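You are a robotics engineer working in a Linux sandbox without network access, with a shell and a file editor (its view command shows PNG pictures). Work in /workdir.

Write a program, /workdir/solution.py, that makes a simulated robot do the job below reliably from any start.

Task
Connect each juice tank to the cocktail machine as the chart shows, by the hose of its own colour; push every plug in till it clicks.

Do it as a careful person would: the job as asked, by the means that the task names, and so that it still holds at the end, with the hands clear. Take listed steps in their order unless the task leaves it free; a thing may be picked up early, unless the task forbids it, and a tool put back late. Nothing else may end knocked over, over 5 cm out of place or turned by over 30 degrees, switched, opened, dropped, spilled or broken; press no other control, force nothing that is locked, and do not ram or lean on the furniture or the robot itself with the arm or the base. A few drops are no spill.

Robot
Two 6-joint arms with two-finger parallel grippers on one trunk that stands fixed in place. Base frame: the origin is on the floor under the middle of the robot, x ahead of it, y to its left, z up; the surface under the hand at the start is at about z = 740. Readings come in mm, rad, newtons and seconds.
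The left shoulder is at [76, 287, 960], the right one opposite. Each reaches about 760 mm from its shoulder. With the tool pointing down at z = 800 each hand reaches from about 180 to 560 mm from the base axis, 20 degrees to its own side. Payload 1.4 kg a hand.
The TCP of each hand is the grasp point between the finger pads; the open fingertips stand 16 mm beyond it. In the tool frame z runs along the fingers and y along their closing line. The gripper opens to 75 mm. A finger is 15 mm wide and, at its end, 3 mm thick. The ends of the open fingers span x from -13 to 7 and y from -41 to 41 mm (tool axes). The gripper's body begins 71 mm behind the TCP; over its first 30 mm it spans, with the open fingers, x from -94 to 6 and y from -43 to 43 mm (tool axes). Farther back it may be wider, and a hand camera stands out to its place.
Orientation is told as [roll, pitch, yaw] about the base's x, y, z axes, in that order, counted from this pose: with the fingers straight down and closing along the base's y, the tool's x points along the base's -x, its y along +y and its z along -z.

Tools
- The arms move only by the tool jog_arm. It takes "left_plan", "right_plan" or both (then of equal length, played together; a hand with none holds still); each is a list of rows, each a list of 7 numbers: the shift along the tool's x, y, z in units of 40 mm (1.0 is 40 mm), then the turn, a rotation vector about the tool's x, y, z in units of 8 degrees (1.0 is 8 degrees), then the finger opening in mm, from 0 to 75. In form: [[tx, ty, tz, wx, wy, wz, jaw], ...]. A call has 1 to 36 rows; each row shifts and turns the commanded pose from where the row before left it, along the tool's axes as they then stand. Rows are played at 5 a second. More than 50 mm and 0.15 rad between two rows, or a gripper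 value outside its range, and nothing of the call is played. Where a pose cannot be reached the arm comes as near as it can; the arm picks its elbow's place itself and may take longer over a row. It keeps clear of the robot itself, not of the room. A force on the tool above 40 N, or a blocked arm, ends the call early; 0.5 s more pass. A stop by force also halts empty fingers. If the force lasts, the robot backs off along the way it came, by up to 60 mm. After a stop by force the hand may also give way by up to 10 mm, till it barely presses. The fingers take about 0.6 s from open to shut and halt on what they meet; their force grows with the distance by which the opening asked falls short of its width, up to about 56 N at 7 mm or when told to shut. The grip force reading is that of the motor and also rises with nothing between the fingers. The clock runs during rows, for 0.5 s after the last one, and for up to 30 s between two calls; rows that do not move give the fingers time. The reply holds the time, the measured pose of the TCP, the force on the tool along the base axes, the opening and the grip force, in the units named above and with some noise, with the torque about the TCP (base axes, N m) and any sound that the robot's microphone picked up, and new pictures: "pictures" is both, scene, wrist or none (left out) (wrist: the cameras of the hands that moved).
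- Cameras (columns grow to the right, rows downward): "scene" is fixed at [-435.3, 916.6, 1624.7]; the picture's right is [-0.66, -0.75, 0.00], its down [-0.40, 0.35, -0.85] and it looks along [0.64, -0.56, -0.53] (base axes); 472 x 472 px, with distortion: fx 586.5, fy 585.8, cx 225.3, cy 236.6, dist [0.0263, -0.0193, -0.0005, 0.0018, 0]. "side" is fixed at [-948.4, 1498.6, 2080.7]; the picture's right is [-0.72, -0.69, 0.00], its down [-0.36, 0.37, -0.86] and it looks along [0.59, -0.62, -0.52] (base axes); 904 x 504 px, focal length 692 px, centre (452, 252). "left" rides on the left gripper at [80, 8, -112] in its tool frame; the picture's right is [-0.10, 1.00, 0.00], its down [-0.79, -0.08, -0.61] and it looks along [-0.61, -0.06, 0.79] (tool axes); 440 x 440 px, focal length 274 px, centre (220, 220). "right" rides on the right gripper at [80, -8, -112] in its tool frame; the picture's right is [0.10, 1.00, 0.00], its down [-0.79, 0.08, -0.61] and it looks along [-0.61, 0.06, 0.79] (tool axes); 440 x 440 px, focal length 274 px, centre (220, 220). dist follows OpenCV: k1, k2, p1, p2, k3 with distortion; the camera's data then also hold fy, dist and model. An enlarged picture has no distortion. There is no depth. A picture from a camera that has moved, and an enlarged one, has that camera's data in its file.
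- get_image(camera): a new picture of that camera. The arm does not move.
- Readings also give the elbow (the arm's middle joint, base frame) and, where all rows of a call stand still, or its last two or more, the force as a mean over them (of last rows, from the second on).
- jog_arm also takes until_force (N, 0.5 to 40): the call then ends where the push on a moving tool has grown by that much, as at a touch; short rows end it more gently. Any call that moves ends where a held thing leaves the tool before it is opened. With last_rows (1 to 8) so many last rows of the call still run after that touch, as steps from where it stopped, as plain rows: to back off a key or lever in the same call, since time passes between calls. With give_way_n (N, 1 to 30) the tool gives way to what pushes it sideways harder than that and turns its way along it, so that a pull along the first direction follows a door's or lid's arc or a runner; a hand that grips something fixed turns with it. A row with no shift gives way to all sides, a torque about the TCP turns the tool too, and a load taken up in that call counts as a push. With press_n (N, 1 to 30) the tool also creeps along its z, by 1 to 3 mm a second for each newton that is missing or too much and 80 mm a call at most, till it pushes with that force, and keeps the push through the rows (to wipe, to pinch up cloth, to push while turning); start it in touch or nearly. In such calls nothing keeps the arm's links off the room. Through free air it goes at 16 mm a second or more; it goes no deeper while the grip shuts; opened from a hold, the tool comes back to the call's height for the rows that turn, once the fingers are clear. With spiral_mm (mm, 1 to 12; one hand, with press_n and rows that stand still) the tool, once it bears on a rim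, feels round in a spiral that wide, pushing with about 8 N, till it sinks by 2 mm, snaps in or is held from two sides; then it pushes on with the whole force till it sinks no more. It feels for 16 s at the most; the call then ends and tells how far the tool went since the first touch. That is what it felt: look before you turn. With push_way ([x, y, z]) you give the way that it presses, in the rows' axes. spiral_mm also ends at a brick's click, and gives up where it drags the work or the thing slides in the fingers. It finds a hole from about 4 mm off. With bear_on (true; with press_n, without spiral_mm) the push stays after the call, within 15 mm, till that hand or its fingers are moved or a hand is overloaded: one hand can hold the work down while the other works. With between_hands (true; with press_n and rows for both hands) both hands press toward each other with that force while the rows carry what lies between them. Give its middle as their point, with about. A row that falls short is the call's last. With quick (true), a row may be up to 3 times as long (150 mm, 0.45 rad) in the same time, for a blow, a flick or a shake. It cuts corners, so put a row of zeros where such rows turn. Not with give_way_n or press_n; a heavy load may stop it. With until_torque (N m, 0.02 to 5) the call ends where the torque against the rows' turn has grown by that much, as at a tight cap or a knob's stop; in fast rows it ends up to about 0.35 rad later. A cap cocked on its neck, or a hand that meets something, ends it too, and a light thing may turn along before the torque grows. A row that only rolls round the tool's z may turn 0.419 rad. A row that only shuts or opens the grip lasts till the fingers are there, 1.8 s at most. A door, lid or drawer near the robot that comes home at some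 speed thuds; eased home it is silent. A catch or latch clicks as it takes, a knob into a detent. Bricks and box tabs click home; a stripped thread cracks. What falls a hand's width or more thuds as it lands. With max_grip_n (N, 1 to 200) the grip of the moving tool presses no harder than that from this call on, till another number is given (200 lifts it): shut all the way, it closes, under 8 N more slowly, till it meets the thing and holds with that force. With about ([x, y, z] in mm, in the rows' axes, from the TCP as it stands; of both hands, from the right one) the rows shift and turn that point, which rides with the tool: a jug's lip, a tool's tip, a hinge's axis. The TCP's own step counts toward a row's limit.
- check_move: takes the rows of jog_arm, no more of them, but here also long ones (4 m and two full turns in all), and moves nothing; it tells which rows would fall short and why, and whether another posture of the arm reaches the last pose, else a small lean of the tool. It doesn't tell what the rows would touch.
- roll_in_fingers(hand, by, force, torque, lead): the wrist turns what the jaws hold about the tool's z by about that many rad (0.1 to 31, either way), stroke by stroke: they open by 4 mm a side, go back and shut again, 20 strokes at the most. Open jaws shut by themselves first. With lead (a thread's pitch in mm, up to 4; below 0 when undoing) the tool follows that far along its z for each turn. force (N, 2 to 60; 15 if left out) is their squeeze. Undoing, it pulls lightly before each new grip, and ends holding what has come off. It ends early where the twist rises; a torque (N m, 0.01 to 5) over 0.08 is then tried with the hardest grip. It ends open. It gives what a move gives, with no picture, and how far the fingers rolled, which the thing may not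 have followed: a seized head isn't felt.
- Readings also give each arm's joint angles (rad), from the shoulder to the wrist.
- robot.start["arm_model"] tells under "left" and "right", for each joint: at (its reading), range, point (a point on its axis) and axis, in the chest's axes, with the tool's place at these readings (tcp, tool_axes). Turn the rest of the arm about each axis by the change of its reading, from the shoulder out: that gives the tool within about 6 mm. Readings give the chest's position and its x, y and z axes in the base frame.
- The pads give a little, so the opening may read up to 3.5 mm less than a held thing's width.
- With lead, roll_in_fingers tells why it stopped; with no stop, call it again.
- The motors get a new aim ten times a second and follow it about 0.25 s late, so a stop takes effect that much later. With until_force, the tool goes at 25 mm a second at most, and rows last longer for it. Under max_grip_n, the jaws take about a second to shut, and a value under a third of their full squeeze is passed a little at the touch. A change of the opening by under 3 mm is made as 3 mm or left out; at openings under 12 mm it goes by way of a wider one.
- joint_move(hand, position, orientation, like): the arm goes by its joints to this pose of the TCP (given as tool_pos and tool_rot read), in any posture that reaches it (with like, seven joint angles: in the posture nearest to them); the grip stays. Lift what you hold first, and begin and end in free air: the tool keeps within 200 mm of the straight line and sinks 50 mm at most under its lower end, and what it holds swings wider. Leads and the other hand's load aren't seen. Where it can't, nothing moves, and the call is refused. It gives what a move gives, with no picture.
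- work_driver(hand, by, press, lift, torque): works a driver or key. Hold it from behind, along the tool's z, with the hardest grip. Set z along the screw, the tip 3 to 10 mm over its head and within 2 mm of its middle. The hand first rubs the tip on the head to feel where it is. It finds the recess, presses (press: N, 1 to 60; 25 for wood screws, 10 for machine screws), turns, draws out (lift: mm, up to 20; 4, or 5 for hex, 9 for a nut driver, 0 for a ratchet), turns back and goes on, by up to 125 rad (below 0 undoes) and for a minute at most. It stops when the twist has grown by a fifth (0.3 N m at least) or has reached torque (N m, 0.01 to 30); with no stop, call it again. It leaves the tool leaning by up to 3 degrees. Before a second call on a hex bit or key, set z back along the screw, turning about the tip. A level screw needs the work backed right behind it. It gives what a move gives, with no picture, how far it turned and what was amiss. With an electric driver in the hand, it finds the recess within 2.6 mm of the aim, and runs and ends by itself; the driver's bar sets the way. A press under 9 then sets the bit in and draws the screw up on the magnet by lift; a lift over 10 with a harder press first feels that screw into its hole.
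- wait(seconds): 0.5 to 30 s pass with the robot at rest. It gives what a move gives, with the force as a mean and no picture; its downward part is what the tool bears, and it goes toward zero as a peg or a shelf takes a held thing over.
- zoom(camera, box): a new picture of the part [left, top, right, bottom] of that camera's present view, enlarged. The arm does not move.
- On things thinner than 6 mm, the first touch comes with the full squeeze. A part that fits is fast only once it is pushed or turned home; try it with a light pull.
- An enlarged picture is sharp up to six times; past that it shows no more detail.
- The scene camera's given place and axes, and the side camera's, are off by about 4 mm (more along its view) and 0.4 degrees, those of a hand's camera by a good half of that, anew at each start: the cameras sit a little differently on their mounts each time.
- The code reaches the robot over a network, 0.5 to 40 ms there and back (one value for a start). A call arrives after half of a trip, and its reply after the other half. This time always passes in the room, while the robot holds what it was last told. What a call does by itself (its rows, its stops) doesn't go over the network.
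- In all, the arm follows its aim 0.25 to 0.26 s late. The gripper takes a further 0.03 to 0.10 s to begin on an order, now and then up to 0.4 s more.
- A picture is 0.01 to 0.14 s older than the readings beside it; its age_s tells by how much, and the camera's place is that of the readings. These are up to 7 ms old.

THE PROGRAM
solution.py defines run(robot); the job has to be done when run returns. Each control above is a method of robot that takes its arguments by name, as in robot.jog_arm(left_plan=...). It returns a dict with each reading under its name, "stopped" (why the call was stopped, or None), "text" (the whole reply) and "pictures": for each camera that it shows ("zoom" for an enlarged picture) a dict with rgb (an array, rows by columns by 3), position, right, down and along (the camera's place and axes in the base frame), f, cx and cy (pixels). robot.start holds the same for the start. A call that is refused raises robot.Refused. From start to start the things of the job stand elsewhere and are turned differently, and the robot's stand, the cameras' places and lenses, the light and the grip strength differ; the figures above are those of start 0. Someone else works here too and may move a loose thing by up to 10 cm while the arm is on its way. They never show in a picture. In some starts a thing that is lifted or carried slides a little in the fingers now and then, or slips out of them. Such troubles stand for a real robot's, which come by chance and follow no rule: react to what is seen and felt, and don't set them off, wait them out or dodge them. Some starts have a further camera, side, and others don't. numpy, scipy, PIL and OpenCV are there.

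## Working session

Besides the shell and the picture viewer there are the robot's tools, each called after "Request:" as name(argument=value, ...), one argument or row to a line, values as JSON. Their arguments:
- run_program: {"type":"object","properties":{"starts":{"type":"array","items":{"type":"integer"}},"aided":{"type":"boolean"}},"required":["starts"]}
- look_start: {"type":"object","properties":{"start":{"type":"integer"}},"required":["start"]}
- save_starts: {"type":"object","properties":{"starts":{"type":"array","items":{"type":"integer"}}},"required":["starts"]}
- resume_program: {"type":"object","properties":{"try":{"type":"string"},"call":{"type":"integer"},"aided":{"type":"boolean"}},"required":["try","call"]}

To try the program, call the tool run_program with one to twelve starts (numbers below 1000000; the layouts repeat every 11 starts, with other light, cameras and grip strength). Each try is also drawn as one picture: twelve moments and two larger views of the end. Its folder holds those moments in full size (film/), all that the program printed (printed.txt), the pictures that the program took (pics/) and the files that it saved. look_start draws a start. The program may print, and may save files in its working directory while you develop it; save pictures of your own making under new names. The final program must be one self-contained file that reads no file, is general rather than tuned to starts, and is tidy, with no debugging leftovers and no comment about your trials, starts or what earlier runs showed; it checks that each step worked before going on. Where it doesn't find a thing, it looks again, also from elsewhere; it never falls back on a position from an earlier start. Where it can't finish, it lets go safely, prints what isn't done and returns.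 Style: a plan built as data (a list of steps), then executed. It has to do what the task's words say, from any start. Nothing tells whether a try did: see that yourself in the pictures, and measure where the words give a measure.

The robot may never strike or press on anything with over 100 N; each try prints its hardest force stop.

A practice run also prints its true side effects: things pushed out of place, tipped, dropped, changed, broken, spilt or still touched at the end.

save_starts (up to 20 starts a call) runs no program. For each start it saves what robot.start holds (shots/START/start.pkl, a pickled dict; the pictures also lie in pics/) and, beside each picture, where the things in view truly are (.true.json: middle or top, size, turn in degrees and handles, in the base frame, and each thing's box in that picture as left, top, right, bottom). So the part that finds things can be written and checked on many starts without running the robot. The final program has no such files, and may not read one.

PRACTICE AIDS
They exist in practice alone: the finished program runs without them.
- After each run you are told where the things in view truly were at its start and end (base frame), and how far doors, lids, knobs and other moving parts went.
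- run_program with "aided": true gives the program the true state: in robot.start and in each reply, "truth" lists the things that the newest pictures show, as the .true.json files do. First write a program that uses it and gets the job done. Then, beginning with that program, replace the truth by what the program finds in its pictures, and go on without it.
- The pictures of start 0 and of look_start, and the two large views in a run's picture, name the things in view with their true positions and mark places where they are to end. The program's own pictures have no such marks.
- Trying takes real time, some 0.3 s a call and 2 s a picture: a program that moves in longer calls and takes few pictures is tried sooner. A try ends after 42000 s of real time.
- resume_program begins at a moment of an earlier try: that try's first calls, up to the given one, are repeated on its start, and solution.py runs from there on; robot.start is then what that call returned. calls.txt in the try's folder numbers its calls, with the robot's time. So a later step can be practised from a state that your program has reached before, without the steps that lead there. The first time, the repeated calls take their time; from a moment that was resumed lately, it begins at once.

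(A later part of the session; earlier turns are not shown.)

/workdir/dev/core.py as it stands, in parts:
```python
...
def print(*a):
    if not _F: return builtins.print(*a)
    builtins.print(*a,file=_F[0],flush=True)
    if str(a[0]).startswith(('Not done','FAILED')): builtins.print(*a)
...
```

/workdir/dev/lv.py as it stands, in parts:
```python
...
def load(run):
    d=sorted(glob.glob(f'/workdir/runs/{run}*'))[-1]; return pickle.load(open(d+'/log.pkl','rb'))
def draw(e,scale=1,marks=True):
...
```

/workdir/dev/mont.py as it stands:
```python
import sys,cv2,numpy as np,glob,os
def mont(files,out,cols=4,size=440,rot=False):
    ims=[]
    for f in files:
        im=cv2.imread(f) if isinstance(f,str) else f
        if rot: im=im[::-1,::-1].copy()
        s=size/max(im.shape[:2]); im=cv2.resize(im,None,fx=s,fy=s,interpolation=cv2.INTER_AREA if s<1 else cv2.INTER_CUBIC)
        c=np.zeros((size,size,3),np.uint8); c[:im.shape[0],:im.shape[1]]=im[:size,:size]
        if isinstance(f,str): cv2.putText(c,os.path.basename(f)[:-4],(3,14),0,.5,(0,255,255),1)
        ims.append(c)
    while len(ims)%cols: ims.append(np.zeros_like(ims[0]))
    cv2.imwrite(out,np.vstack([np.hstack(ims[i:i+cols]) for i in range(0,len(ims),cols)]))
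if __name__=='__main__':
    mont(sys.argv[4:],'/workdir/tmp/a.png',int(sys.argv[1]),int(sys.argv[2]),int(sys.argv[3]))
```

```bash
cd /workdir; tail -2 runs/016_start2/dbg.txt; head -70 runs/016_start2/dbg.txt | cut -c1-230
```

```text
Not done: the green plug isn't home in its port.
wall 6060
STEP learn ['right'] call 1
  mount [-0.71 -0.37 -6.91] [ 0.05 -0.6  -0.05  0.58]
STEP learn ['left'] call 22
  mount [ 0.22  1.27 -0.43] [-0.   -0.02  0.    0.02]
STEP read_chart [] call 43
  tanks [1. 1. 1. 1. 1. 1.]
  chart ['green', 'red', 'orange', 'yellow', 'blue', 'purple'] [1 3 4 2 5 6] [0.98 0.98 0.98 0.98 0.94 0.98] [0.36 0.54 0.16 0.55 0.6  0.7 ]
STEP connect ['orange', 6] call 46
  scan -22 True [('r', -77, 187, 4, 0.7), ('o', -89, 14, -18, 1.0), ('o', -71, 71, -19, 1.0), ('y', -108, -35, -4, 1.0), ('y', -112, -95, -4, 1.0), ('b', -99, -199, -19, 1.0)]
  shift red [-76.88 187.15] 4 to [-80.   229.15]
  hover [-77.33 186.23   8.9 ] 5 1 0.88 True hand 4 46 [-2.03  0.   13.51]
  down n57 [-86.7 183.7  17.9] p46 F [-1.  1.  2.] o 26.9 [-2.2 -1.7  0.1] 1.5
  shut n58 [-86.5 183.6  18. ] p46 F [-1.  1.  1.] o 15.4
  laid n59 [-89.9 228.9  19.7] p46 F [-0. -1.  2.] o 15.4
  scan -22 True [('o', -89, 14, -18, 1.0), ('o', -71, 71, -19, 1.0), ('y', -107, -35, -4, 1.0), ('y', -112, -95, -4, 1.0), ('b', -99, -198, -19, 1.0)]
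  shift yellow [-107.47  -35.17] -4 to [-95.   -59.17]
  hover [-108.13  -34.75    9.19] -4 1 0.88 True hand -4 46 [-1.95  0.   13.6 ]
  down n75 [-119.7  -36.    17. ] p46 F [0. 1. 2.] o 26.9 [-0.1 -2.1 -0.5] 0.4
  shut n76 [-119.5  -35.8   16.7] p46 F [-0.  1.  2.] o 15.4
  laid n77 [-106.3  -57.5   18.1] p46 F [0. 1. 0.] o 15.4
  scan -22 True [('o', -89, 14, -19, 1.0), ('o', -70, 71, -19, 1.0), ('y', -112, -96, 0, 1.0), ('y', -97, -59, -8, 1.0), ('b', -99, -198, -19, 1.0)]
Trying again: the right arm can't reach [-90.  42. 160.].
  scan -22 True [('o', -71, 71, -18, 1.0), ('o', -89, 14, -18, 1.0), ('y', -112, -96, -1, 1.0), ('y', -97, -59, -8, 1.0), ('b', -99, -198, -19, 1.0)]
Trying again: the right arm can't reach [-90.  42. 160.].
  scan -22 True [('o', -70, 71, -19, 1.0), ('o', -89, 14, -18, 1.0), ('y', -112, -96, 0, 1.0), ('y', -97, -59, -9, 1.0), ('b', -99, -198, -19, 1.0)]
Trying again: the right arm can't reach [-90.  42. 160.].
  scan -22 True [('o', -89, 14, -18, 1.0), ('o', -71, 71, -19, 1.0), ('y', -112, -95, 0, 1.0), ('y', -97, -59, -8, 1.0), ('b', -99, -198, -19, 1.0)]
Trying again: the right arm can't reach [-90.  42. 160.].
  scan -22 True [('o', -70, 71, -19, 1.0), ('o', -89, 14, -19, 1.0), ('y', -112, -96, 0, 1.0), ('y', -97, -59, -8, 1.0), ('b', -99, -198, -19, 1.0)]
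Trying again: the right arm can't reach [-90.  42. 160.].
  scan -22 True [('o', -70, 71, -19, 1.0), ('o', -89, 14, -18, 1.0), ('y', -112, -95, 0, 1.0), ('y', -97, -59, -8, 1.0), ('b', -99, -198, -19, 1.0)]
Trying again: the right arm can't reach [-90.  42. 160.].
  scan -22 True [('o', -89, 14, -19, 1.0), ('o', -71, 71, -18, 1.0), ('y', -112, -96, 0, 1.0), ('y', -97, -59, -8, 1.0), ('b', -99, -198, -19, 1.0)]
Trying again: the right arm can't reach [-90.  42. 160.].
  scan -22 True [('o', -89, 14, -18, 1.0), ('o', -70, 71, -19, 1.0), ('y', -112, -96, 0, 1.0), ('y', -97, -59, -8, 1.0), ('b', -99, -198, -19, 1.0)]
Trying again: the right arm can't reach [-90.  42. 160.].
  scan -22 True [('o', -89, 14, -18, 1.0), ('o', -70, 71, -20, 1.0), ('y', -112, -96, -1, 1.0), ('y', -97, -59, -9, 1.0), ('b', -99, -198, -19, 1.0)]
Trying again: the right arm can't reach [-90.  42. 160.].
  scan -22 True [('o', -89, 14, -18, 1.0), ('o', -70, 71, -19, 1.0), ('y', -112, -96, -1, 1.0), ('y', -97, -59, -8, 1.0), ('b', -99, -198, -19, 1.0)]
Trying again: the right arm can't reach [-90.  42. 160.].
FAILED the orange plug isn't home in its port
STEP connect ['orange', 2] call 130
  scan 190 True [('g', -132, 305, -44, 1.0), ('g', -122, 340, -4, 1.0), ('r', -84, 260, -5, 1.0), ('r', -82, 230, 6, 1.0), ('o', -89, 13, -18, 1.0), ('o', -71, 70, -18, 1.0)]
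  scan 41 True [('r', -82, 231, 5, 1.0), ('o', -70, 71, -19, 1.0), ('o', -89, 13, -18, 1.0), ('y', -112, -96, 0, 1.0), ('y', -97, -59, -8, 1.0)]
  hover [-71.14  70.78   8.9 ] -18 1 0.91 True hand -19 46 [-1.88  0.   13.66]
  down n147 [-81.8  74.5  16.7] p46 F [-1.  2.  1.] o 26.7 [-0.1  0.2 -0.3] 0.3
  shut n148 [-81.4  74.1  17. ] p46 F [-1.  2.  2.] o 15.4
  held [-0.7  -0.22  0.61 -0.   -0.86  0.05] 0.61 True [-0.42  0.2  -0.71]
  aimed n158 [-44.6 189.8  48.6] p45 F [-2.  0.  1.] o 15.4 [-6.2 -0.3  0.5]
  touch n159 [-38.3 189.8  48.6] p45 F [-2.  1.  1.] o 15.4 [ 0.1 -0.4  0.5]
  push 8 n160 [-30.  191.4  49.4] p46 F [-8.  0. -1.] o 15.4 [8.5 1.4 1.5] 
  push 15 n161 [-25.8 191.8  50.1] p46 F [-17.   1.   2.] o 15.4 [12.7  1.8  2.5] 
  push 26 n162 [-19.  192.   51.4] p47 F [-20.  -1.  -3.] o 15.4 [19.6  2.2  4.4] snap
  eased n164 [-24.2 190.9  48. ] p46 F [-0. -0. -0.] o 15.4 [14.3  0.6  0.2]
  scan 190 True [('g', -122, 340, -4, 1.0), ('g', -132, 305, -44, 1.0), ('r', -82, 230, 6, 1.0), ('r', -84, 260, -5, 1.0), ('o', -74, 60, -35, 1.0)]
  gap 2 0.89 [3.02 0.02 0.07] 0.62 True
STEP connect ['yellow', 4] call 171
  scan 68 True [('r', -84, 261, -6, 0.9), ('r', -82, 230, 6, 0.8), ('o', -73, 61, -35, 1.0), ('y', -112, -96, 0, 1.0), ('y', -97, -59, -8, 1.0)]
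  shift orange [-73.42  61.06] -35 to [-80.   109.06]
  hover [-73.98  61.43   9.07] -35 1 0.91 True hand -35 46 [-1.86 -0.   13.68]
  down n182 [-84.6  68.7  15. ] p46 F [-1.  1.  5.] o 26.5 [ 2.3 -0.  -0.2] -1.5
  shut n183 [-83.9  68.9  15.2] p46 F [0. 0. 2.] o 15.4
  laid n184 [-95.1 108.7  15.7] p45 F [-1.  1.  1.] o 15.4
  scan 68 True [('r', -83, 261, -6, 1.0), ('r', -82, 231, 6, 0.7), ('o', -51, 86, -26, 1.0), ('y', -112, -96, 0, 1.0), ('y', -97, -60, -8, 1.0)]
  shift orange [-51.44  86.03] -26 to [-65.   110.03]
  hover [-51.99  86.15   9.  ] -26 0 0.91 True hand -26 46 [-1.93  0.   13.61]
  down n198 [-63.4  91.7  15.2] p46 F [ 0. -0.  1.] o 26.9 [ 2.  -0.  -0.3] -1.3
  shut n199 [-62.9  91.8  15.4] p46 F [-0.  1.  2.] o 15.4
  laid n200 [-77.2 108.2  16. ] p46 F [ 1.  0. -0.] o 15.4
  scan 68 True [('r', -83, 261, -7, 1.0), ('r', -82, 230, 6, 0.8), ('o', -45, 96, -21, 1.0), ('y', -112, -96, 0, 1.0), ('y', -97, -59, -8, 1.0)]
```

```bash
cd /workdir && cat > dev/s.sh <<'E'
#!/bin/bash
# compact view of a dbg.txt: s.sh file from to
sed -n "${2:-1},${3:-9999}p" $1 | grep -v "^  shut\|^  touch\|^  aimed\|^  push 8\|^  push 15\|^  tanks\|^  chart" | sed "s/[(),']//g; s/  */ /g; s/\[ /[/g; s/ \]/]/g; s/ 1\.0\b/ ./g" | cut -c1-${4:-150}
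E
chmod +x dev/s.sh; dev/s.sh runs/016_start2/dbg.txt 71 330 | grep -v "^ down\|^ laid" | awk '{k=substr($0,1,14)} k!=p||$1!="scan"{print} {p=k}' | head -190
```

```text
 shift orange [-45.34 95.61] -21 to [-65. 119.61]
 hover [-45.92 95.62 8.93] -21 0 0.91 True hand -21 46 [-1.86 -0. 13.68]
 scan 68 True [r -83 261 -7 . r -82 230 6 0.7 o -43 101 -19 . y -112 -96 0 . y -97 -59 -8 .]
 scan -78 True [o -42 101 -21 . y -112 -95 -1 . y -97 -59 -9 . b -119 -255 -20 . b -99 -198 -19 .]
 hover [-97.77 -58.95 9.2] -8 1 0.94 True hand -9 46 [-1.96 0. 13.58]
 held [-0.6 -0.42 0.83 0. -1.49 -0.63] 0.61 True [-0.21 0.07 -0.78]
 push 26 n262 [-14.6 70.6 53.4] p46 F [-25. 1. 1.] o 15.4 [21.1 3.2 3.3] snap
 eased n264 [-20.2 68.6 50.8] p45 F [-3. -0. 2.] o 15.4 [15.4 0.6 0.1]
 scan 68 True [r -83 261 -6 . o -42 101 -19 . y -76 -60 -36 .]
 gap 4 0.81 [0.2 0.34 0.02] . True
STEP connect [yellow 9] call 271
 scan -190 True [y -76 -59 -36 . b -119 -254 -19 . b -99 -197 -19 0.9 p -100 -368 17 .]
 shift blue [-99.06 -197.27] -19 to [-95. -227.27]
 hover [-99.67 -196.71 9.06] -20 1 0.88 True hand -19 46 [-1.91 0. 13.63]
 scan -190 True [y -76 -59 -37 . b -118 -259 0 . b -100 -227 -11 . p -100 -368 18 .]
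 scan -59 True [o -43 101 -20 . y -76 -59 -36 . b -100 -228 -11 .]
 hover [-76.08 -58.93 8.88] -36 1 0.91 True hand -36 46 [-1.91 0. 13.63]
 held [0.86 0.22 0.72 0. -0.88 -0.39] 0.74 True [0.49 -0. -0.4]
 push 26 n321 [-19.8 -192.6 53.1] p46 F [-23. 2. -2.] o 15.4 [19.6 -2.6 5.6] snap
 eased n323 [-25.6 -190.3 49.3] p45 F [1. -0. 0.] o 15.4 [13.7 0.2 0.9]
 scan -190 True [b -118 -259 0 . b -100 -227 -11 . p -100 -368 18 .]
 gap 9 0.88 [3.01 0.42 0.07] 0.59 True
STEP connect [red 5] call 330
 scan 22 True [r -82 231 6 0.8 r -83 262 -7 0.6 o -42 101 -20 .]
 shift orange [-42.46 101.01] -20 to [-95. 305.01]
 hover [-43.11 100.7 8.96] -19 0 0.91 True hand -20 46 [-1.89 -0. 13.65]
 scan 22 True []
 scan 231 True [g -129 303 -47 . g -116 338 -3 . r -83 261 -6 . r -82 229 7 . o -94 289 65 .]
 hover [-82.29 228.86 8.91] 7 1 0.55 True hand 7 46 [-1.91 0. 13.63]
 held [0.41 -0.5 0.73 -0. -1.53 -1.43] 0.43 True [1.11 0.22 0.61]
Trying again: the red plug doesnt sit well in the fingers.
 scan 22 True []
 scan 261 True [g -117 337 -26 0.9 g -126 313 -64 0.8 r -92 286 -5 . r -107 267 -43 0.7 o -120 282 83 0.7]
 hover [-90.83 284.64 9.7] 1 1 0.12 True hand -5 46 [-2.07 0. 13.48]
Trying again: the red plug isnt where it was seen.
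 scan 22 True []
 scan 267 True [g -117 337 -26 0.9 g -126 313 -64 0.7 r -92 286 -5 0.9 r -107 267 -42 0.7]
 shift red [-91.7 285.62] -5 to [-95. 279.62]
 hover [-88.69 284.03 10.52] -6 1 0.9 False hand -5 0 [-45. 0. 7.93]
 scan 22 True []
 scan 267 True [g -121 321 -62 . g -113 346 -23 . r -87 270 -22 0.8 o -104 267 79 0.6]
 shift red [-87.07 270.07] -22 to [-80. 270.07]
 hover [-85.57 268.97 10.04] -21 -1 0.48 True hand -22 46 [-31.86 -0. 43.79]
 scan 22 True []
 scan 250 True [g -121 321 -62 . g -113 345 -23 . r -89 282 10 0.8 o -102 265 77 0.6]
 scan 110 True [o -102 277 78 0.7]
 scan 390 True [g -121 319 -61 . g -113 343 -26 . r -89 280 14 0.9 o -102 250 77 0.8]
 scan 110 True [o -96 277 76 0.7]
 scan 390 True [g -121 319 -62 . g -112 343 -25 0.9 o -95 250 74 0.8 o -101 262 -37 0.4]
 scan -30 True [b -100 -228 -11 . b -118 -260 2 0.7]
 scan 530 True [g -112 341 -29 . g -121 318 -61 0.9 r -88 279 17 0.9]
 shift red [-88.47 278.7] 17 to [-95. 272.7]
 hover [-88.69 281.09 8.94] 13 0 0.48 True hand 17 0 [-45. 0. 7.96]
 scan 22 True []
 scan 279 True [g -127 325 -65 . g -118 349 -26 . r -89 280 -9 0.9 r -110 248 -53 0.8 o -90 252 68 0.7]
 shift red [-88.51 280.4] -9 to [-95. 274.4]
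 hover [-88.08 280.47 8.71] -8 -1 0.79 False hand -9 0 [-45. 0. 7.95]
 scan 22 True []
 scan 248 True [g -127 325 -64 . g -118 349 -26 . r -100 256 -19 . r -113 236 -52 . o -72 254 55 0.9]
 shift red [-100.05 256.37] -19 to [-95. 262.37]
 hover [-99.43 256.03 8.67] -18 -1 . False hand -19 0 [-45. 0. 8.06]
 scan 22 True []
 scan 236 True [g -127 325 -64 . g -118 349 -25 0.9 r -94 253 -15 0.8 r -105 231 -54 0.7 o -66 253 52 0.9]
 shift red [-94.42 252.73] -15 to [-95. 252.73]
 hover [-94.27 251.48 8.55] -14 0 0.9 False hand -15 0 [-45. -0. 8.02]
 scan 22 True []
 scan 231 True [g -118 350 -26 0.9 g -127 325 -64 0.9 r -95 261 -9 . r -99 237 -42 0.6 o -70 256 55 0.9]
 shift red [-95.49 261.3] -9 to [-95. 261.3]
 hover [-95.34 260.34 8.61] -8 -1 . False hand -9 0 [-45. 0. 8.04]
 scan 22 True []
 scan 237 True [g -127 325 -64 . g -118 349 -26 0.9 r -97 271 -4 . r -99 244 -41 . o -69 253 55 .]
 shift red [-96.58 271.27] -4 to [-95. 271.27]
 hover [-96.73 269.63 8.64] -3 -1 . False hand -4 0 [-45. -0. 8.01]
 scan 22 True []
 scan 244 True [g -127 325 -64 . g -118 349 -26 . r -100 249 -46 . r -96 281 -5 . o -69 252 55 .]
 shift red [-96.29 281.49] -5 to [-95. 281.49]
 hover [-96.24 279.65 8.62] -4 -1 . False hand -5 0 [-45. 0. 8.01]
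FAILED the red plug isnt home in its port
STEP connect [red 1] call 609
 scan 270 True [g -127 325 -64 . g -118 349 -26 0.9 r -98 288 -5 . r -100 257 -44 . o -68 255 57 .]
 shift orange [-67.57 254.93] 57 to [-80. 308.93]
 hover [-67.5 254.1 8.59] 59 2 0.64 True hand 57 46 [-2.04 0. 13.51]
 scan 270 True [g -116 348 -57 . g -110 373 -18 0.9 r -121 317 1 . r -121 288 -36 . o -84 268 63 .]
 shift orange [-83.84 267.73] 63 to [-80. 309.73]
 hover [-83.88 268.47 9.29] 63 -1 0.45 True hand 63 46 [-2.06 -0. 13.49]
 scan 270 True [g -114 352 -55 . g -108 377 -16 0.9 r -132 307 -27 . r -136 331 2 . o -93 268 68 .]
 shift orange [-93.21 268.45] 68 to [-95. 304.45]
 hover [-93.9 268.9 9.36] 68 1 0.48 True hand 68 46 [-2.05 0. 13.5]
 scan 270 True [g -112 354 -53 . g -107 379 -15 0.9 r -137 314 -25 . r -142 338 5 . o -97 274 69 .]
 shift orange [-97.18 273.96] 69 to [-95. 303.96]
 hover [-97.44 274.63 9.38] 69 0 0.52 True hand 69 46 [-2.05 0. 13.49]
 scan 270 True [g -112 354 -53 . g -107 379 -15 0.9 r -139 315 -25 . r -144 339 6 0.9 o -92 270 65 .]
 scan 327 True [g -112 353 -53 . g -107 378 -16 0.9 r -139 315 -25 . r -144 338 6 . o -92 269 66 .]
 hover [-138.07 314.16 9.12] -25 2 0.76 True hand -25 46 [-1.91 0. 13.63]
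 held [0.25 -0.21 1.54 0. 1.56 0.09] 0.77 True [0.44 0.32 0.24]
 push 26 n710 [-20. 270.9 49.9] p46 F [-21. -1. -1.] o 15.4 [20.5 0.6 4.1] snap
 eased n712 [-25.1 270.7 46.2] p45 F [0. -0. 0.] o 15.4 [15.3 0.2 -0.3]
 scan 270 True [g -109 356 -51 . g -105 381 -14 0.9 r -8 301 33 0.6 o -92 270 65 0.7]
 gap 1 0.9 [2.99 0.31 0.06] 0.55 True
STEP connect [blue 7] call 719
Trying again: the left arm cant reach [-90. -68. 160.].
Trying again: the left arm cant reach [-90. -68. 160.].
Trying again: the left arm cant reach [-90. -68. 160.].
Trying again: the left arm cant reach [-90. -68. 160.].
Trying again: the left arm cant reach [-90. -68. 160.].
Trying again: the left arm cant reach [-90. -68. 160.].
Trying again: the left arm cant reach [-90. -68. 160.].
Trying again: the left arm cant reach [-90. -68. 160.].
Trying again: the left arm cant reach [-90. -68. 160.].
Trying again: the left arm cant reach [-90. -68. 160.].
Trying again: the left arm cant reach [-90. -68. 160.].
Trying again: the left arm cant reach [-90. -68. 160.].
FAILED the blue plug isnt home in its port
STEP connect [blue 10] call 731
 scan -270 True [b -118 -258 0 . b -100 -227 -11 . p -81 -425 19 . p -100 -368 19 .]
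 scan -242 True [b -118 -258 0 . b -100 -227 -11 0.9 p -81 -425 19 . p -100 -368 19 .]
 hover [-118.31 -258.39 9.16] 0 1 0.85 True hand 0 46 [-1.94 0. 13.6]
 held [-0.24 0.16 1.31 -0. -0.38 0.04] 0.74 True [-0.72 0.29 -0.3]
 push 26 n764 [-23.6 -271.9 51.2] p46 F [-23. 0. -2.] o 15.4 [18.7 -2. 5.5] snap
 eased n766 [-29.1 -270.8 47.2] p45 F [0. -0. 1.] o 15.4 [13.1 -0.5 0.6]
 scan -270 True [p -100 -368 19 . p -82 -425 18 .]
 gap 10 0.81 [2.99 0.05 0.07] 0.62 True
STEP connect [green 3] call 773
 scan 112 True [r -7 325 35 0.6 o -91 276 63 0.7]
 shift orange [-90.58 275.71] 63 to [-95. 389.71]
 hover [-88.51 274.6 7.79] 63 -5 0.58 False hand 63 46 [-2.01 -0. 13.54]
 scan 112 True [o -86 256 62 0.9]
 shift orange [-85.75 256.29] 62 to [-80. 388.29]
 hover [-85.12 256.09 8.84] 65 0 0.48 True hand 62 46 [-1.83 0. 13.71]
 scan 112 True [r -22 322 -136 0.5]
 scan 369 True [g -129 359 -47 . g -119 399 -4 . r -26 275 30 0.6 o -92 301 74 0.7]
 hover [-119.15 398.84 11.51] -5 8 0.88 True hand -4 46 [-1.94 0. 13.6]
 held [-2.29 0.19 -0.12 0. -14.96 -0.83] 0.35 True [0.68 0.33 -0.12]
Trying again: the green plug doesnt sit well in the fingers.
 scan 112 True [r -22 322 -136 0.4]
 scan 359 True [g -100 380 1 . g -104 346 -39 . r -23 278 32 0.7 o -95 304 73 0.8]
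 hover [-99.97 380.15 11.27] 1 8 0.91 True hand 1 46 [-1.98 0. 13.56]
 held [-0.12 -0.03 1.68 -0. -2.45 -0.04] 0.39 True [0.65 0.15 0.18]
Trying again: the green plug doesnt sit well in the fingers.
 scan 112 True [r -21 320 -144 0.7]
 scan 346 True [g -71 385 1 . g -76 351 -39 . o -95 305 74 0.9]
 shift green [-71.26 385.25] 1 to [-65. 379.25]
 hover [-70.24 384.89 11.45] 0 6 0.88 True hand 1 46 [-31.84 0. 43.81]
 scan 112 True [r -21 320 -146 0.7]
 scan 351 True [g -71 393 24 . g -62 366 -13 . r -23 279 33 0.6 o -95 305 72 0.8]
 shift green [-71.4 392.85] 24 to [-65. 386.85]
 hover [-69.74 393.79 11.45] 23 5 0.79 True hand 24 46 [-31.79 -0. 43.86]
 scan 112 True [r -22 322 -136 0.6]
 scan 366 True [g -63 375 1 . g -77 400 37 . r -30 269 -63 0.3 o -95 303 73 0.7]
 shift green [-77.14 399.58] 37 to [-80. 393.58]
 hover [-76.01 401.3 11.83] 37 4 0.76 True hand 37 46 [-31.89 0. 43.76]
 scan 112 True [r -22 321 -141 0.7]
 scan 375 True [g -91 412 32 . g -80 386 -4 . r -32 267 -65 0.3 o -95 301 75 0.8]
 shift green [-90.87 411.92] 32 to [-95. 405.92]
 hover [-89.45 412.25 9.28] 32 1 0.93 False hand 32 0 [-45. 0. 8.13]
 scan 112 True [r -22 321 -141 0.7]
 scan 386 True [g -109 434 64 . g -90 417 22 0.9 r -25 274 33 0.6 o -96 300 73 0.8]
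 shift green [-109.3 433.54] 64 to [-95. 415.54]
 hover [-108.18 434.85 9.22] 64 2 0.9 False hand 64 0 [-45. 0. 8.08]
```

```bash
cd /workdir && for d in runs/015_start*; do python3 - $d <<'E'
import sys,pickle,os,time
d=sys.argv[1]; L=pickle.load(open(d+'/log.pkl','rb')); print(d,round(L[-1]['wall']),time.strftime('%T',time.gmtime(os.path.getmtime(d+'/log.pkl'))),end=' | ')
E
done; echo; python3 - <<'E'
import pickle,numpy as np,collections
L=pickle.load(open('/workdir/runs/016_start2/log.pkl','rb'))
T=collections.defaultdict(list); w=0; prev=None
for e in L[1:]:
    T[(prev,e['tag'])].append(e['wall']-w); w=e['wall']; prev=e['tag']
for k,v in sorted(T.items(),key=lambda kv:-sum(kv[1])): print(k,len(v),round(sum(v)),round(np.median(v),2))
E
nproc; uptime
```

```text
runs/015_start22 102 14:41:55 | runs/015_start23 92 14:42:08 | runs/015_start24 99 14:41:25 | runs/015_start25 101 14:41:23 | runs/015_start26 104 14:41:51 | runs/015_start27 101 14:42:18 | runs/015_start28 101 14:41:23 | runs/015_start29 97 14:41:43 | runs/015_start30 104 14:41:24 | runs/015_start31 95 14:42:10 | runs/015_start32 101 14:41:50 | 
('jog', 'jog') 379 2502 4.73
('look', 'jog') 188 835 4.17
('miss', 'jog') 145 677 3.93
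('jog', 'look') 335 661 1.94
('zoom', 'jog') 107 607 4.29
('relax', 'jog') 143 449 2.82
('jog', 'relax') 102 123 1.05
('look', 'zoom') 128 115 0.85
('look', 'relax') 19 40 2.05
('relax', 'relax') 19 28 1.37
('zoom', 'relax') 21 22 0.94
(None, 'relax') 1 1 1.35
('jog', 'miss') 145 0 0.0
2
 16:49:06 up  5:20,  0 users,  load average: 0.00, 0.00, 0.00
```

```bash
cd /workdir; dev/s.sh runs/016_start5/dbg.txt 8 | grep -v "^ down\|^ laid\|cant reach\|^ hover\|^ push 26\|^ push 36.*[0-9]\] $" | awk '{k=substr($0,1,14)} k!=p||$1!="scan"{print} {p=k}' | head -130 | cut -c1-130
```

```text
STEP connect [orange 6] call 46
FAILED the orange plug isnt home in its port
STEP connect [orange 2] call 58
 scan 190 True [g -88 349 6 0.9 r -72 247 16 . r -74 302 16 . o -74 107 -11 . o -68 154 -15 . y -93 12 -16 .]
 shift yellow [-92.93 12.] -16 to [-95. -60.]
 scan 190 True [g -88 349 5 0.9 r -72 247 17 . r -74 302 16 . o -74 107 -11 . o -68 154 -14 .]
 scan 130 True [r -72 247 16 . r -74 302 16 . o -74 107 -11 . o -68 154 -14 . y -97 -59 -9 . y -107 -91 1 0.5]
 held [-1.1 0.35 0.35 0. -1.38 0.13] 0.69 True [0.8 0.13 0.69]
 STOP stopped in row 4 left hand: the arm was blocked; the commanded pose is now the measured one stopped in row 4 left hand: the 
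 push 36 n114 [-23.5 190.5 49.3] p43 F [-0. 0. 1.] o 15.8 [13. 0.7 0.8] snap
 eased n116 [-23.7 190.2 49.2] p43 F [0. 0. -0.] o 15.8 [12.8 0.3 0.7]
 scan 190 True [g -88 349 7 0.5 r -81 328 29 . r -45 286 34 . o -26 96 -10 0.9]
 gap 2 0.9 [3.08 0.22 0.06] 0.59 True
STEP connect [yellow 4] call 123
 scan 68 True [o -29 97 -13 . y -107 -91 2 . y -97 -59 -9 . b -46 -158 -7 .]
 shift blue [-45.88 -158.42] -7 to [-65. -230.42]
 scan 68 True [r -46 287 30 0.9 o -29 97 -13 . y -107 -92 2 . y -97 -60 -9 .]
 scan -76 True [o -29 97 -14 . y -107 -91 1 . y -97 -59 -9 . b -70 -245 -18 . b -84 -220 14 .]
 held [-0.98 -0. 0.22 0. -1.62 0.4] 0.61 True [-0.36 -0.43 -0.95]
 eased n177 [-21.9 67.5 49.6] p46 F [-1. -0. 2.] o 15.5 [14. -0.3 0.3]
 scan 68 True [o -29 97 -13 . y -77 -64 -37 .]
 gap 4 0.82 [0.25 0.46 0.12] . True
STEP connect [yellow 9] call 184
 scan -190 True [y -77 -63 -38 . b -70 -242 -20 . b -84 -219 11 0.8 p -100 -365 -3 . p -91 -309 -4 0.9]
 shift blue [-83.62 -218.58] 11 to [-80. -230.58]
 scan -190 True [y -77 -63 -37 . b -80 -238 -1 . b -76 -268 -38 . p -91 -309 -4 . p -100 -365 -4 0.9]
 scan -63 True [o -30 97 -13 0.7 y -77 -64 -37 . b -79 -239 0 .]
 held [-0.68 0.02 0.8 0. -1.2 0.5] 0.61 True [0.86 -0.33 -0.09]
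 eased n237 [-24.2 -190.8 48.2] p45 F [0. 0. -0.] o 15.5 [14.5 -0.8 0.4]
 scan -190 True [b -80 -238 -1 . b -76 -269 -37 . p -91 -309 -4 . p -100 -365 -4 0.9]
 gap 9 0.85 [3.15 0.5 0.07] 0.48 True
STEP connect [red 5] call 244
 scan 22 True [o -29 97 -13 .]
 shift orange [-29.38 97.03] -13 to [-95. 307.03]
 scan 22 True []
 scan 287 True [g -89 359 10 0.9 g -94 409 5 0.9 r -56 290 44 0.9 r -68 305 30 0.8 o -93 281 78 0.7]
 held [0.62 0.29 0.91 -0. 4.1 0.27] 0.64 True [1.01 0.21 0.54]
 push 36 n292 [-14.1 27.9 51.5] p53 F [-33. 3. 3.] o 15.5 [25.5 6.6 3.8] snap
 eased n294 [-21.7 22.8 48.8] p52 F [-3. 0. 2.] o 15.5 [17.8 0.5 0.5]
 scan 22 True []
 gap 5 0.81 [0.24 0.39 0.11] . True
STEP connect [red 1] call 301
 scan 270 True [g -89 359 10 . g -93 409 6 . r -108 236 56 . o -84 241 81 0.9]
 shift orange [-83.99 241.08] 81 to [-95. 307.08]
 scan 270 True [g -89 358 10 . g -94 409 6 0.9 r -117 229 63 . o -81 265 78 .]
 shift orange [-80.83 265.47] 78 to [-95. 307.47]
 scan 270 True [g -94 409 6 . g -89 359 10 0.9 r -125 237 66 . o -87 261 76 .]
 shift orange [-86.69 260.55] 76 to [-80. 308.55]
 scan 270 True [g -89 358 11 . g -94 409 6 . r -128 235 67 . o -84 271 76 .]
 shift orange [-83.87 270.59] 76 to [-95. 306.59]
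 scan 270 True [g -94 409 6 . g -89 358 10 0.9 r -135 236 69 . o -77 270 70 .]
 scan 236 True [g -89 359 11 . g -94 409 6 0.9 r -135 237 70 . o -77 270 70 .]
 shift red [-134.75 236.57] 70 to [-95. 266.57]
 scan 270 True [g -94 409 6 0.9 g -90 359 11 0.9 r -102 252 59 . o -67 265 65 .]
 scan 252 True [g -89 359 10 0.9 g -93 409 5 0.9 r -102 252 61 . o -66 265 64 .]
 held [-0.2 0.07 0.94 0. -0.94 -0.18] 0.8 True [-0.97 -0.13 0.05]
 STOP stopped in row 4 left hand: the arm was blocked; the commanded pose is now the measured one stopped in row 4 left hand: the 
 push 36 n423 [-24.5 269.6 49.6] p45 F [3. -1. -3.] o 15.5 [15. -0.4 0.3] snap
 eased n425 [-24.6 269. 49.6] p45 F [2. -0. -2.] o 15.5 [14.9 -1.1 0.2]
 scan 270 True [g -94 409 6 0.9 g -90 359 10 0.9]
 gap 1 0.86 [2.82 -0.24 0.07] 0.62 True
STEP connect [blue 7] call 432
FAILED the blue plug isnt home in its port
STEP connect [blue 10] call 444
 scan -270 True [b -79 -237 0 . b -75 -268 -39 . p -100 -365 -4 . p -91 -309 -5 .]
 scan -252 True [b -75 -268 -39 . b -79 -237 0 . p -100 -365 -4 . p -91 -309 -5 .]
 held [0.29 0.6 2.34 -0. -0.29 0.15] 0.71 True [0.59 0.18 -0.5]
 STOP stopped in row 4 right hand: the arm was blocked; the commanded pose is now the measured one stopped in row 4 right hand: th
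 STOP stopped in row 5 right hand: the force on the tool passed its limit at 41 N the readings are from after the stop; the comman
 push 42 n481 [-30.9 -270.2 52.9] p47 F [2. -2. -2.] o 15.2 [6.2 0.8 4.9] 
 eased n483 [-30.9 -270.1 52.9] p47 F [3. -0. -2.] o 15.2 [6.2 0.8 4.9]
 scan -270 True [p -92 -309 -5 . p -100 -365 -4 .]
 gap 10 . [-3.85 0. -0.03] 0.93 False
 STOP stopped in row 4 right hand: the arm was blocked hand on something outside; the commanded pose is now the measured one stopp
 STOP stopped in row 5 right hand: the force on the tool passed its limit at 46 N the readings are from after the stop; the comman
 push 42 n504 [-27. -271.9 49.5] p47 F [3. 2. -3.] o 15.5 [11.9 0.7 3.] 
 eased n506 [-27. -271.9 49.4] p47 F [2. 1. -3.] o 15.5 [11.9 0.6 2.9]
 scan -270 True [p -100 -365 -4 . p -91 -308 -5 0.9]
 gap 10 . [-4.21 -1.03 -0.04] 0.79 False
Trying again: the blue plug isnt where it was seen.
 scan -270 True [p -91 -309 -5 . p -100 -365 -4 .]
 gap 10 . [-4.36 -1.2 -0.03] 0.86 False
Trying again: the blue plug isnt where it was seen.
 scan -270 True [p -100 -365 -4 . p -92 -309 -5 .]
 gap 10 . [-4.53 -1.11 -0.04] 0.83 False
Trying again: the blue plug isnt where it was seen.
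 scan -270 True [p -92 -309 -5 . p -100 -365 -4 .]
 gap 10 . [-4.5 -1.18 -0.04] 0.86 False
Trying again: the blue plug isnt where it was seen.
 scan -270 True [p -91 -309 -5 . p -100 -365 -4 0.9]
 gap 10 . [-4.45 -1.21 -0.04] 0.86 False
Trying again: the blue plug isnt where it was seen.
 scan -270 True [p -92 -309 -5 . p -100 -365 -4 0.9]
 gap 10 . [-4.51 -1.23 -0.04] 0.86 False
Trying again: the blue plug isnt where it was seen.
 scan -270 True [p -91 -309 -5 . p -100 -365 -4 .]
 gap 10 . [-4.42 -1.13 -0.05] 0.76 False
Trying again: the blue plug isnt where it was seen.
 scan -270 True [p -92 -309 -5 . p -100 -365 -3 .]
 gap 10 . [-4.49 -1.26 -0.04] 0.83 False
 STOP stopped in row 5 right hand: the arm was blocked; the commanded pose is now the measured one stopped in row 5 right hand: th
 push 36 n595 [-22. -269.9 50.6] p47 F [2. 1. -3.] o 15.2 [16.9 -0.8 4.5] snap
 eased n597 [-22.1 -269.4 50.4] p47 F [2. -0. -2.] o 15.2 [16.8 -0.3 4.3]
 scan -270 True [p -91 -309 -5 . p -100 -365 -3 .]
 gap 10 0.87 [3.16 0.19 0.07] 0.41 True
STEP connect [green 3] call 604
 scan 112 True [o -55 267 53 0.6]
 shift orange [-55.05 267.49] 53 to [-95. 387.49]
 STOP stopped in row 21 left hand: the force on the tool passed its limit at 51 N the readings are from after the stop; the comman
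Trying again: the left arm was stopped on its way.
 scan 112 True [o -127 296 -117 0.4]
 scan 384 True [g -94 408 5 0.9 g -88 358 11 0.7 o -127 293 70 .]
 held [-1.24 0.16 -0.43 0. -2.16 -0.22] 0.6 True [0.46 -0.05 0.15]
 eased n660 [-22. 113.5 48.2] p44 F [-2. -0. 3.] o 16.0 [15.9 1.1 0.7]
 scan 112 True []
 gap 3 0.81 [0.37 0.13 0.08] . True
STEP connect [green 0] call 667
 scan 350 True [g -135 316 69 . o -128 284 85 .]
 shift orange [-128.25 283.99] 85 to [-95. 385.99]
 scan 350 True [o -86 291 71 0.9]
 shift orange [-86.35 291.03] 71 to [-95. 387.03]
Trying again: the orange plug isnt where it was seen.
 scan 350 True [o -87 291 72 0.9]
 shift orange [-86.65 290.93] 72 to [-95. 386.93]
Trying again: the orange plug isnt where it was seen.
 scan 350 True [o -87 291 72 0.9]
 shift orange [-86.92 290.88] 72 to [-95. 386.88]
Trying again: the orange plug isnt where it was seen.
 scan 350 True [o -87 291 72 0.9]
 scan 316 True [o -86 296 71 0.7]
```

```bash
cd /workdir && sed -i "s|d=sorted(glob.glob(f'/workdir/runs/{run}\*'))\[-1\]|d=sorted(glob.glob(f'/workdir/runs/{run}*' if '_' not in run else f'/workdir/runs/{run.replace(\"_\",\"_start\")}'))[-1]|" dev/lv.py && python3 dev/lv.py 016_2 4 330 1 "[e for e in P if e['tag']=='zoom' and (165<e['n']<172 or 250<e['n']<272 or 310<e['n']<330)][:8]+[e for e in P if 360<e['n']<385 and e['tag']=='zoom'][:2]+[e for e in P if 800<e['n']<900 and e['tag']=='zoom' and e['jaw']==0][:2]"
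```

```text
(no output)
```

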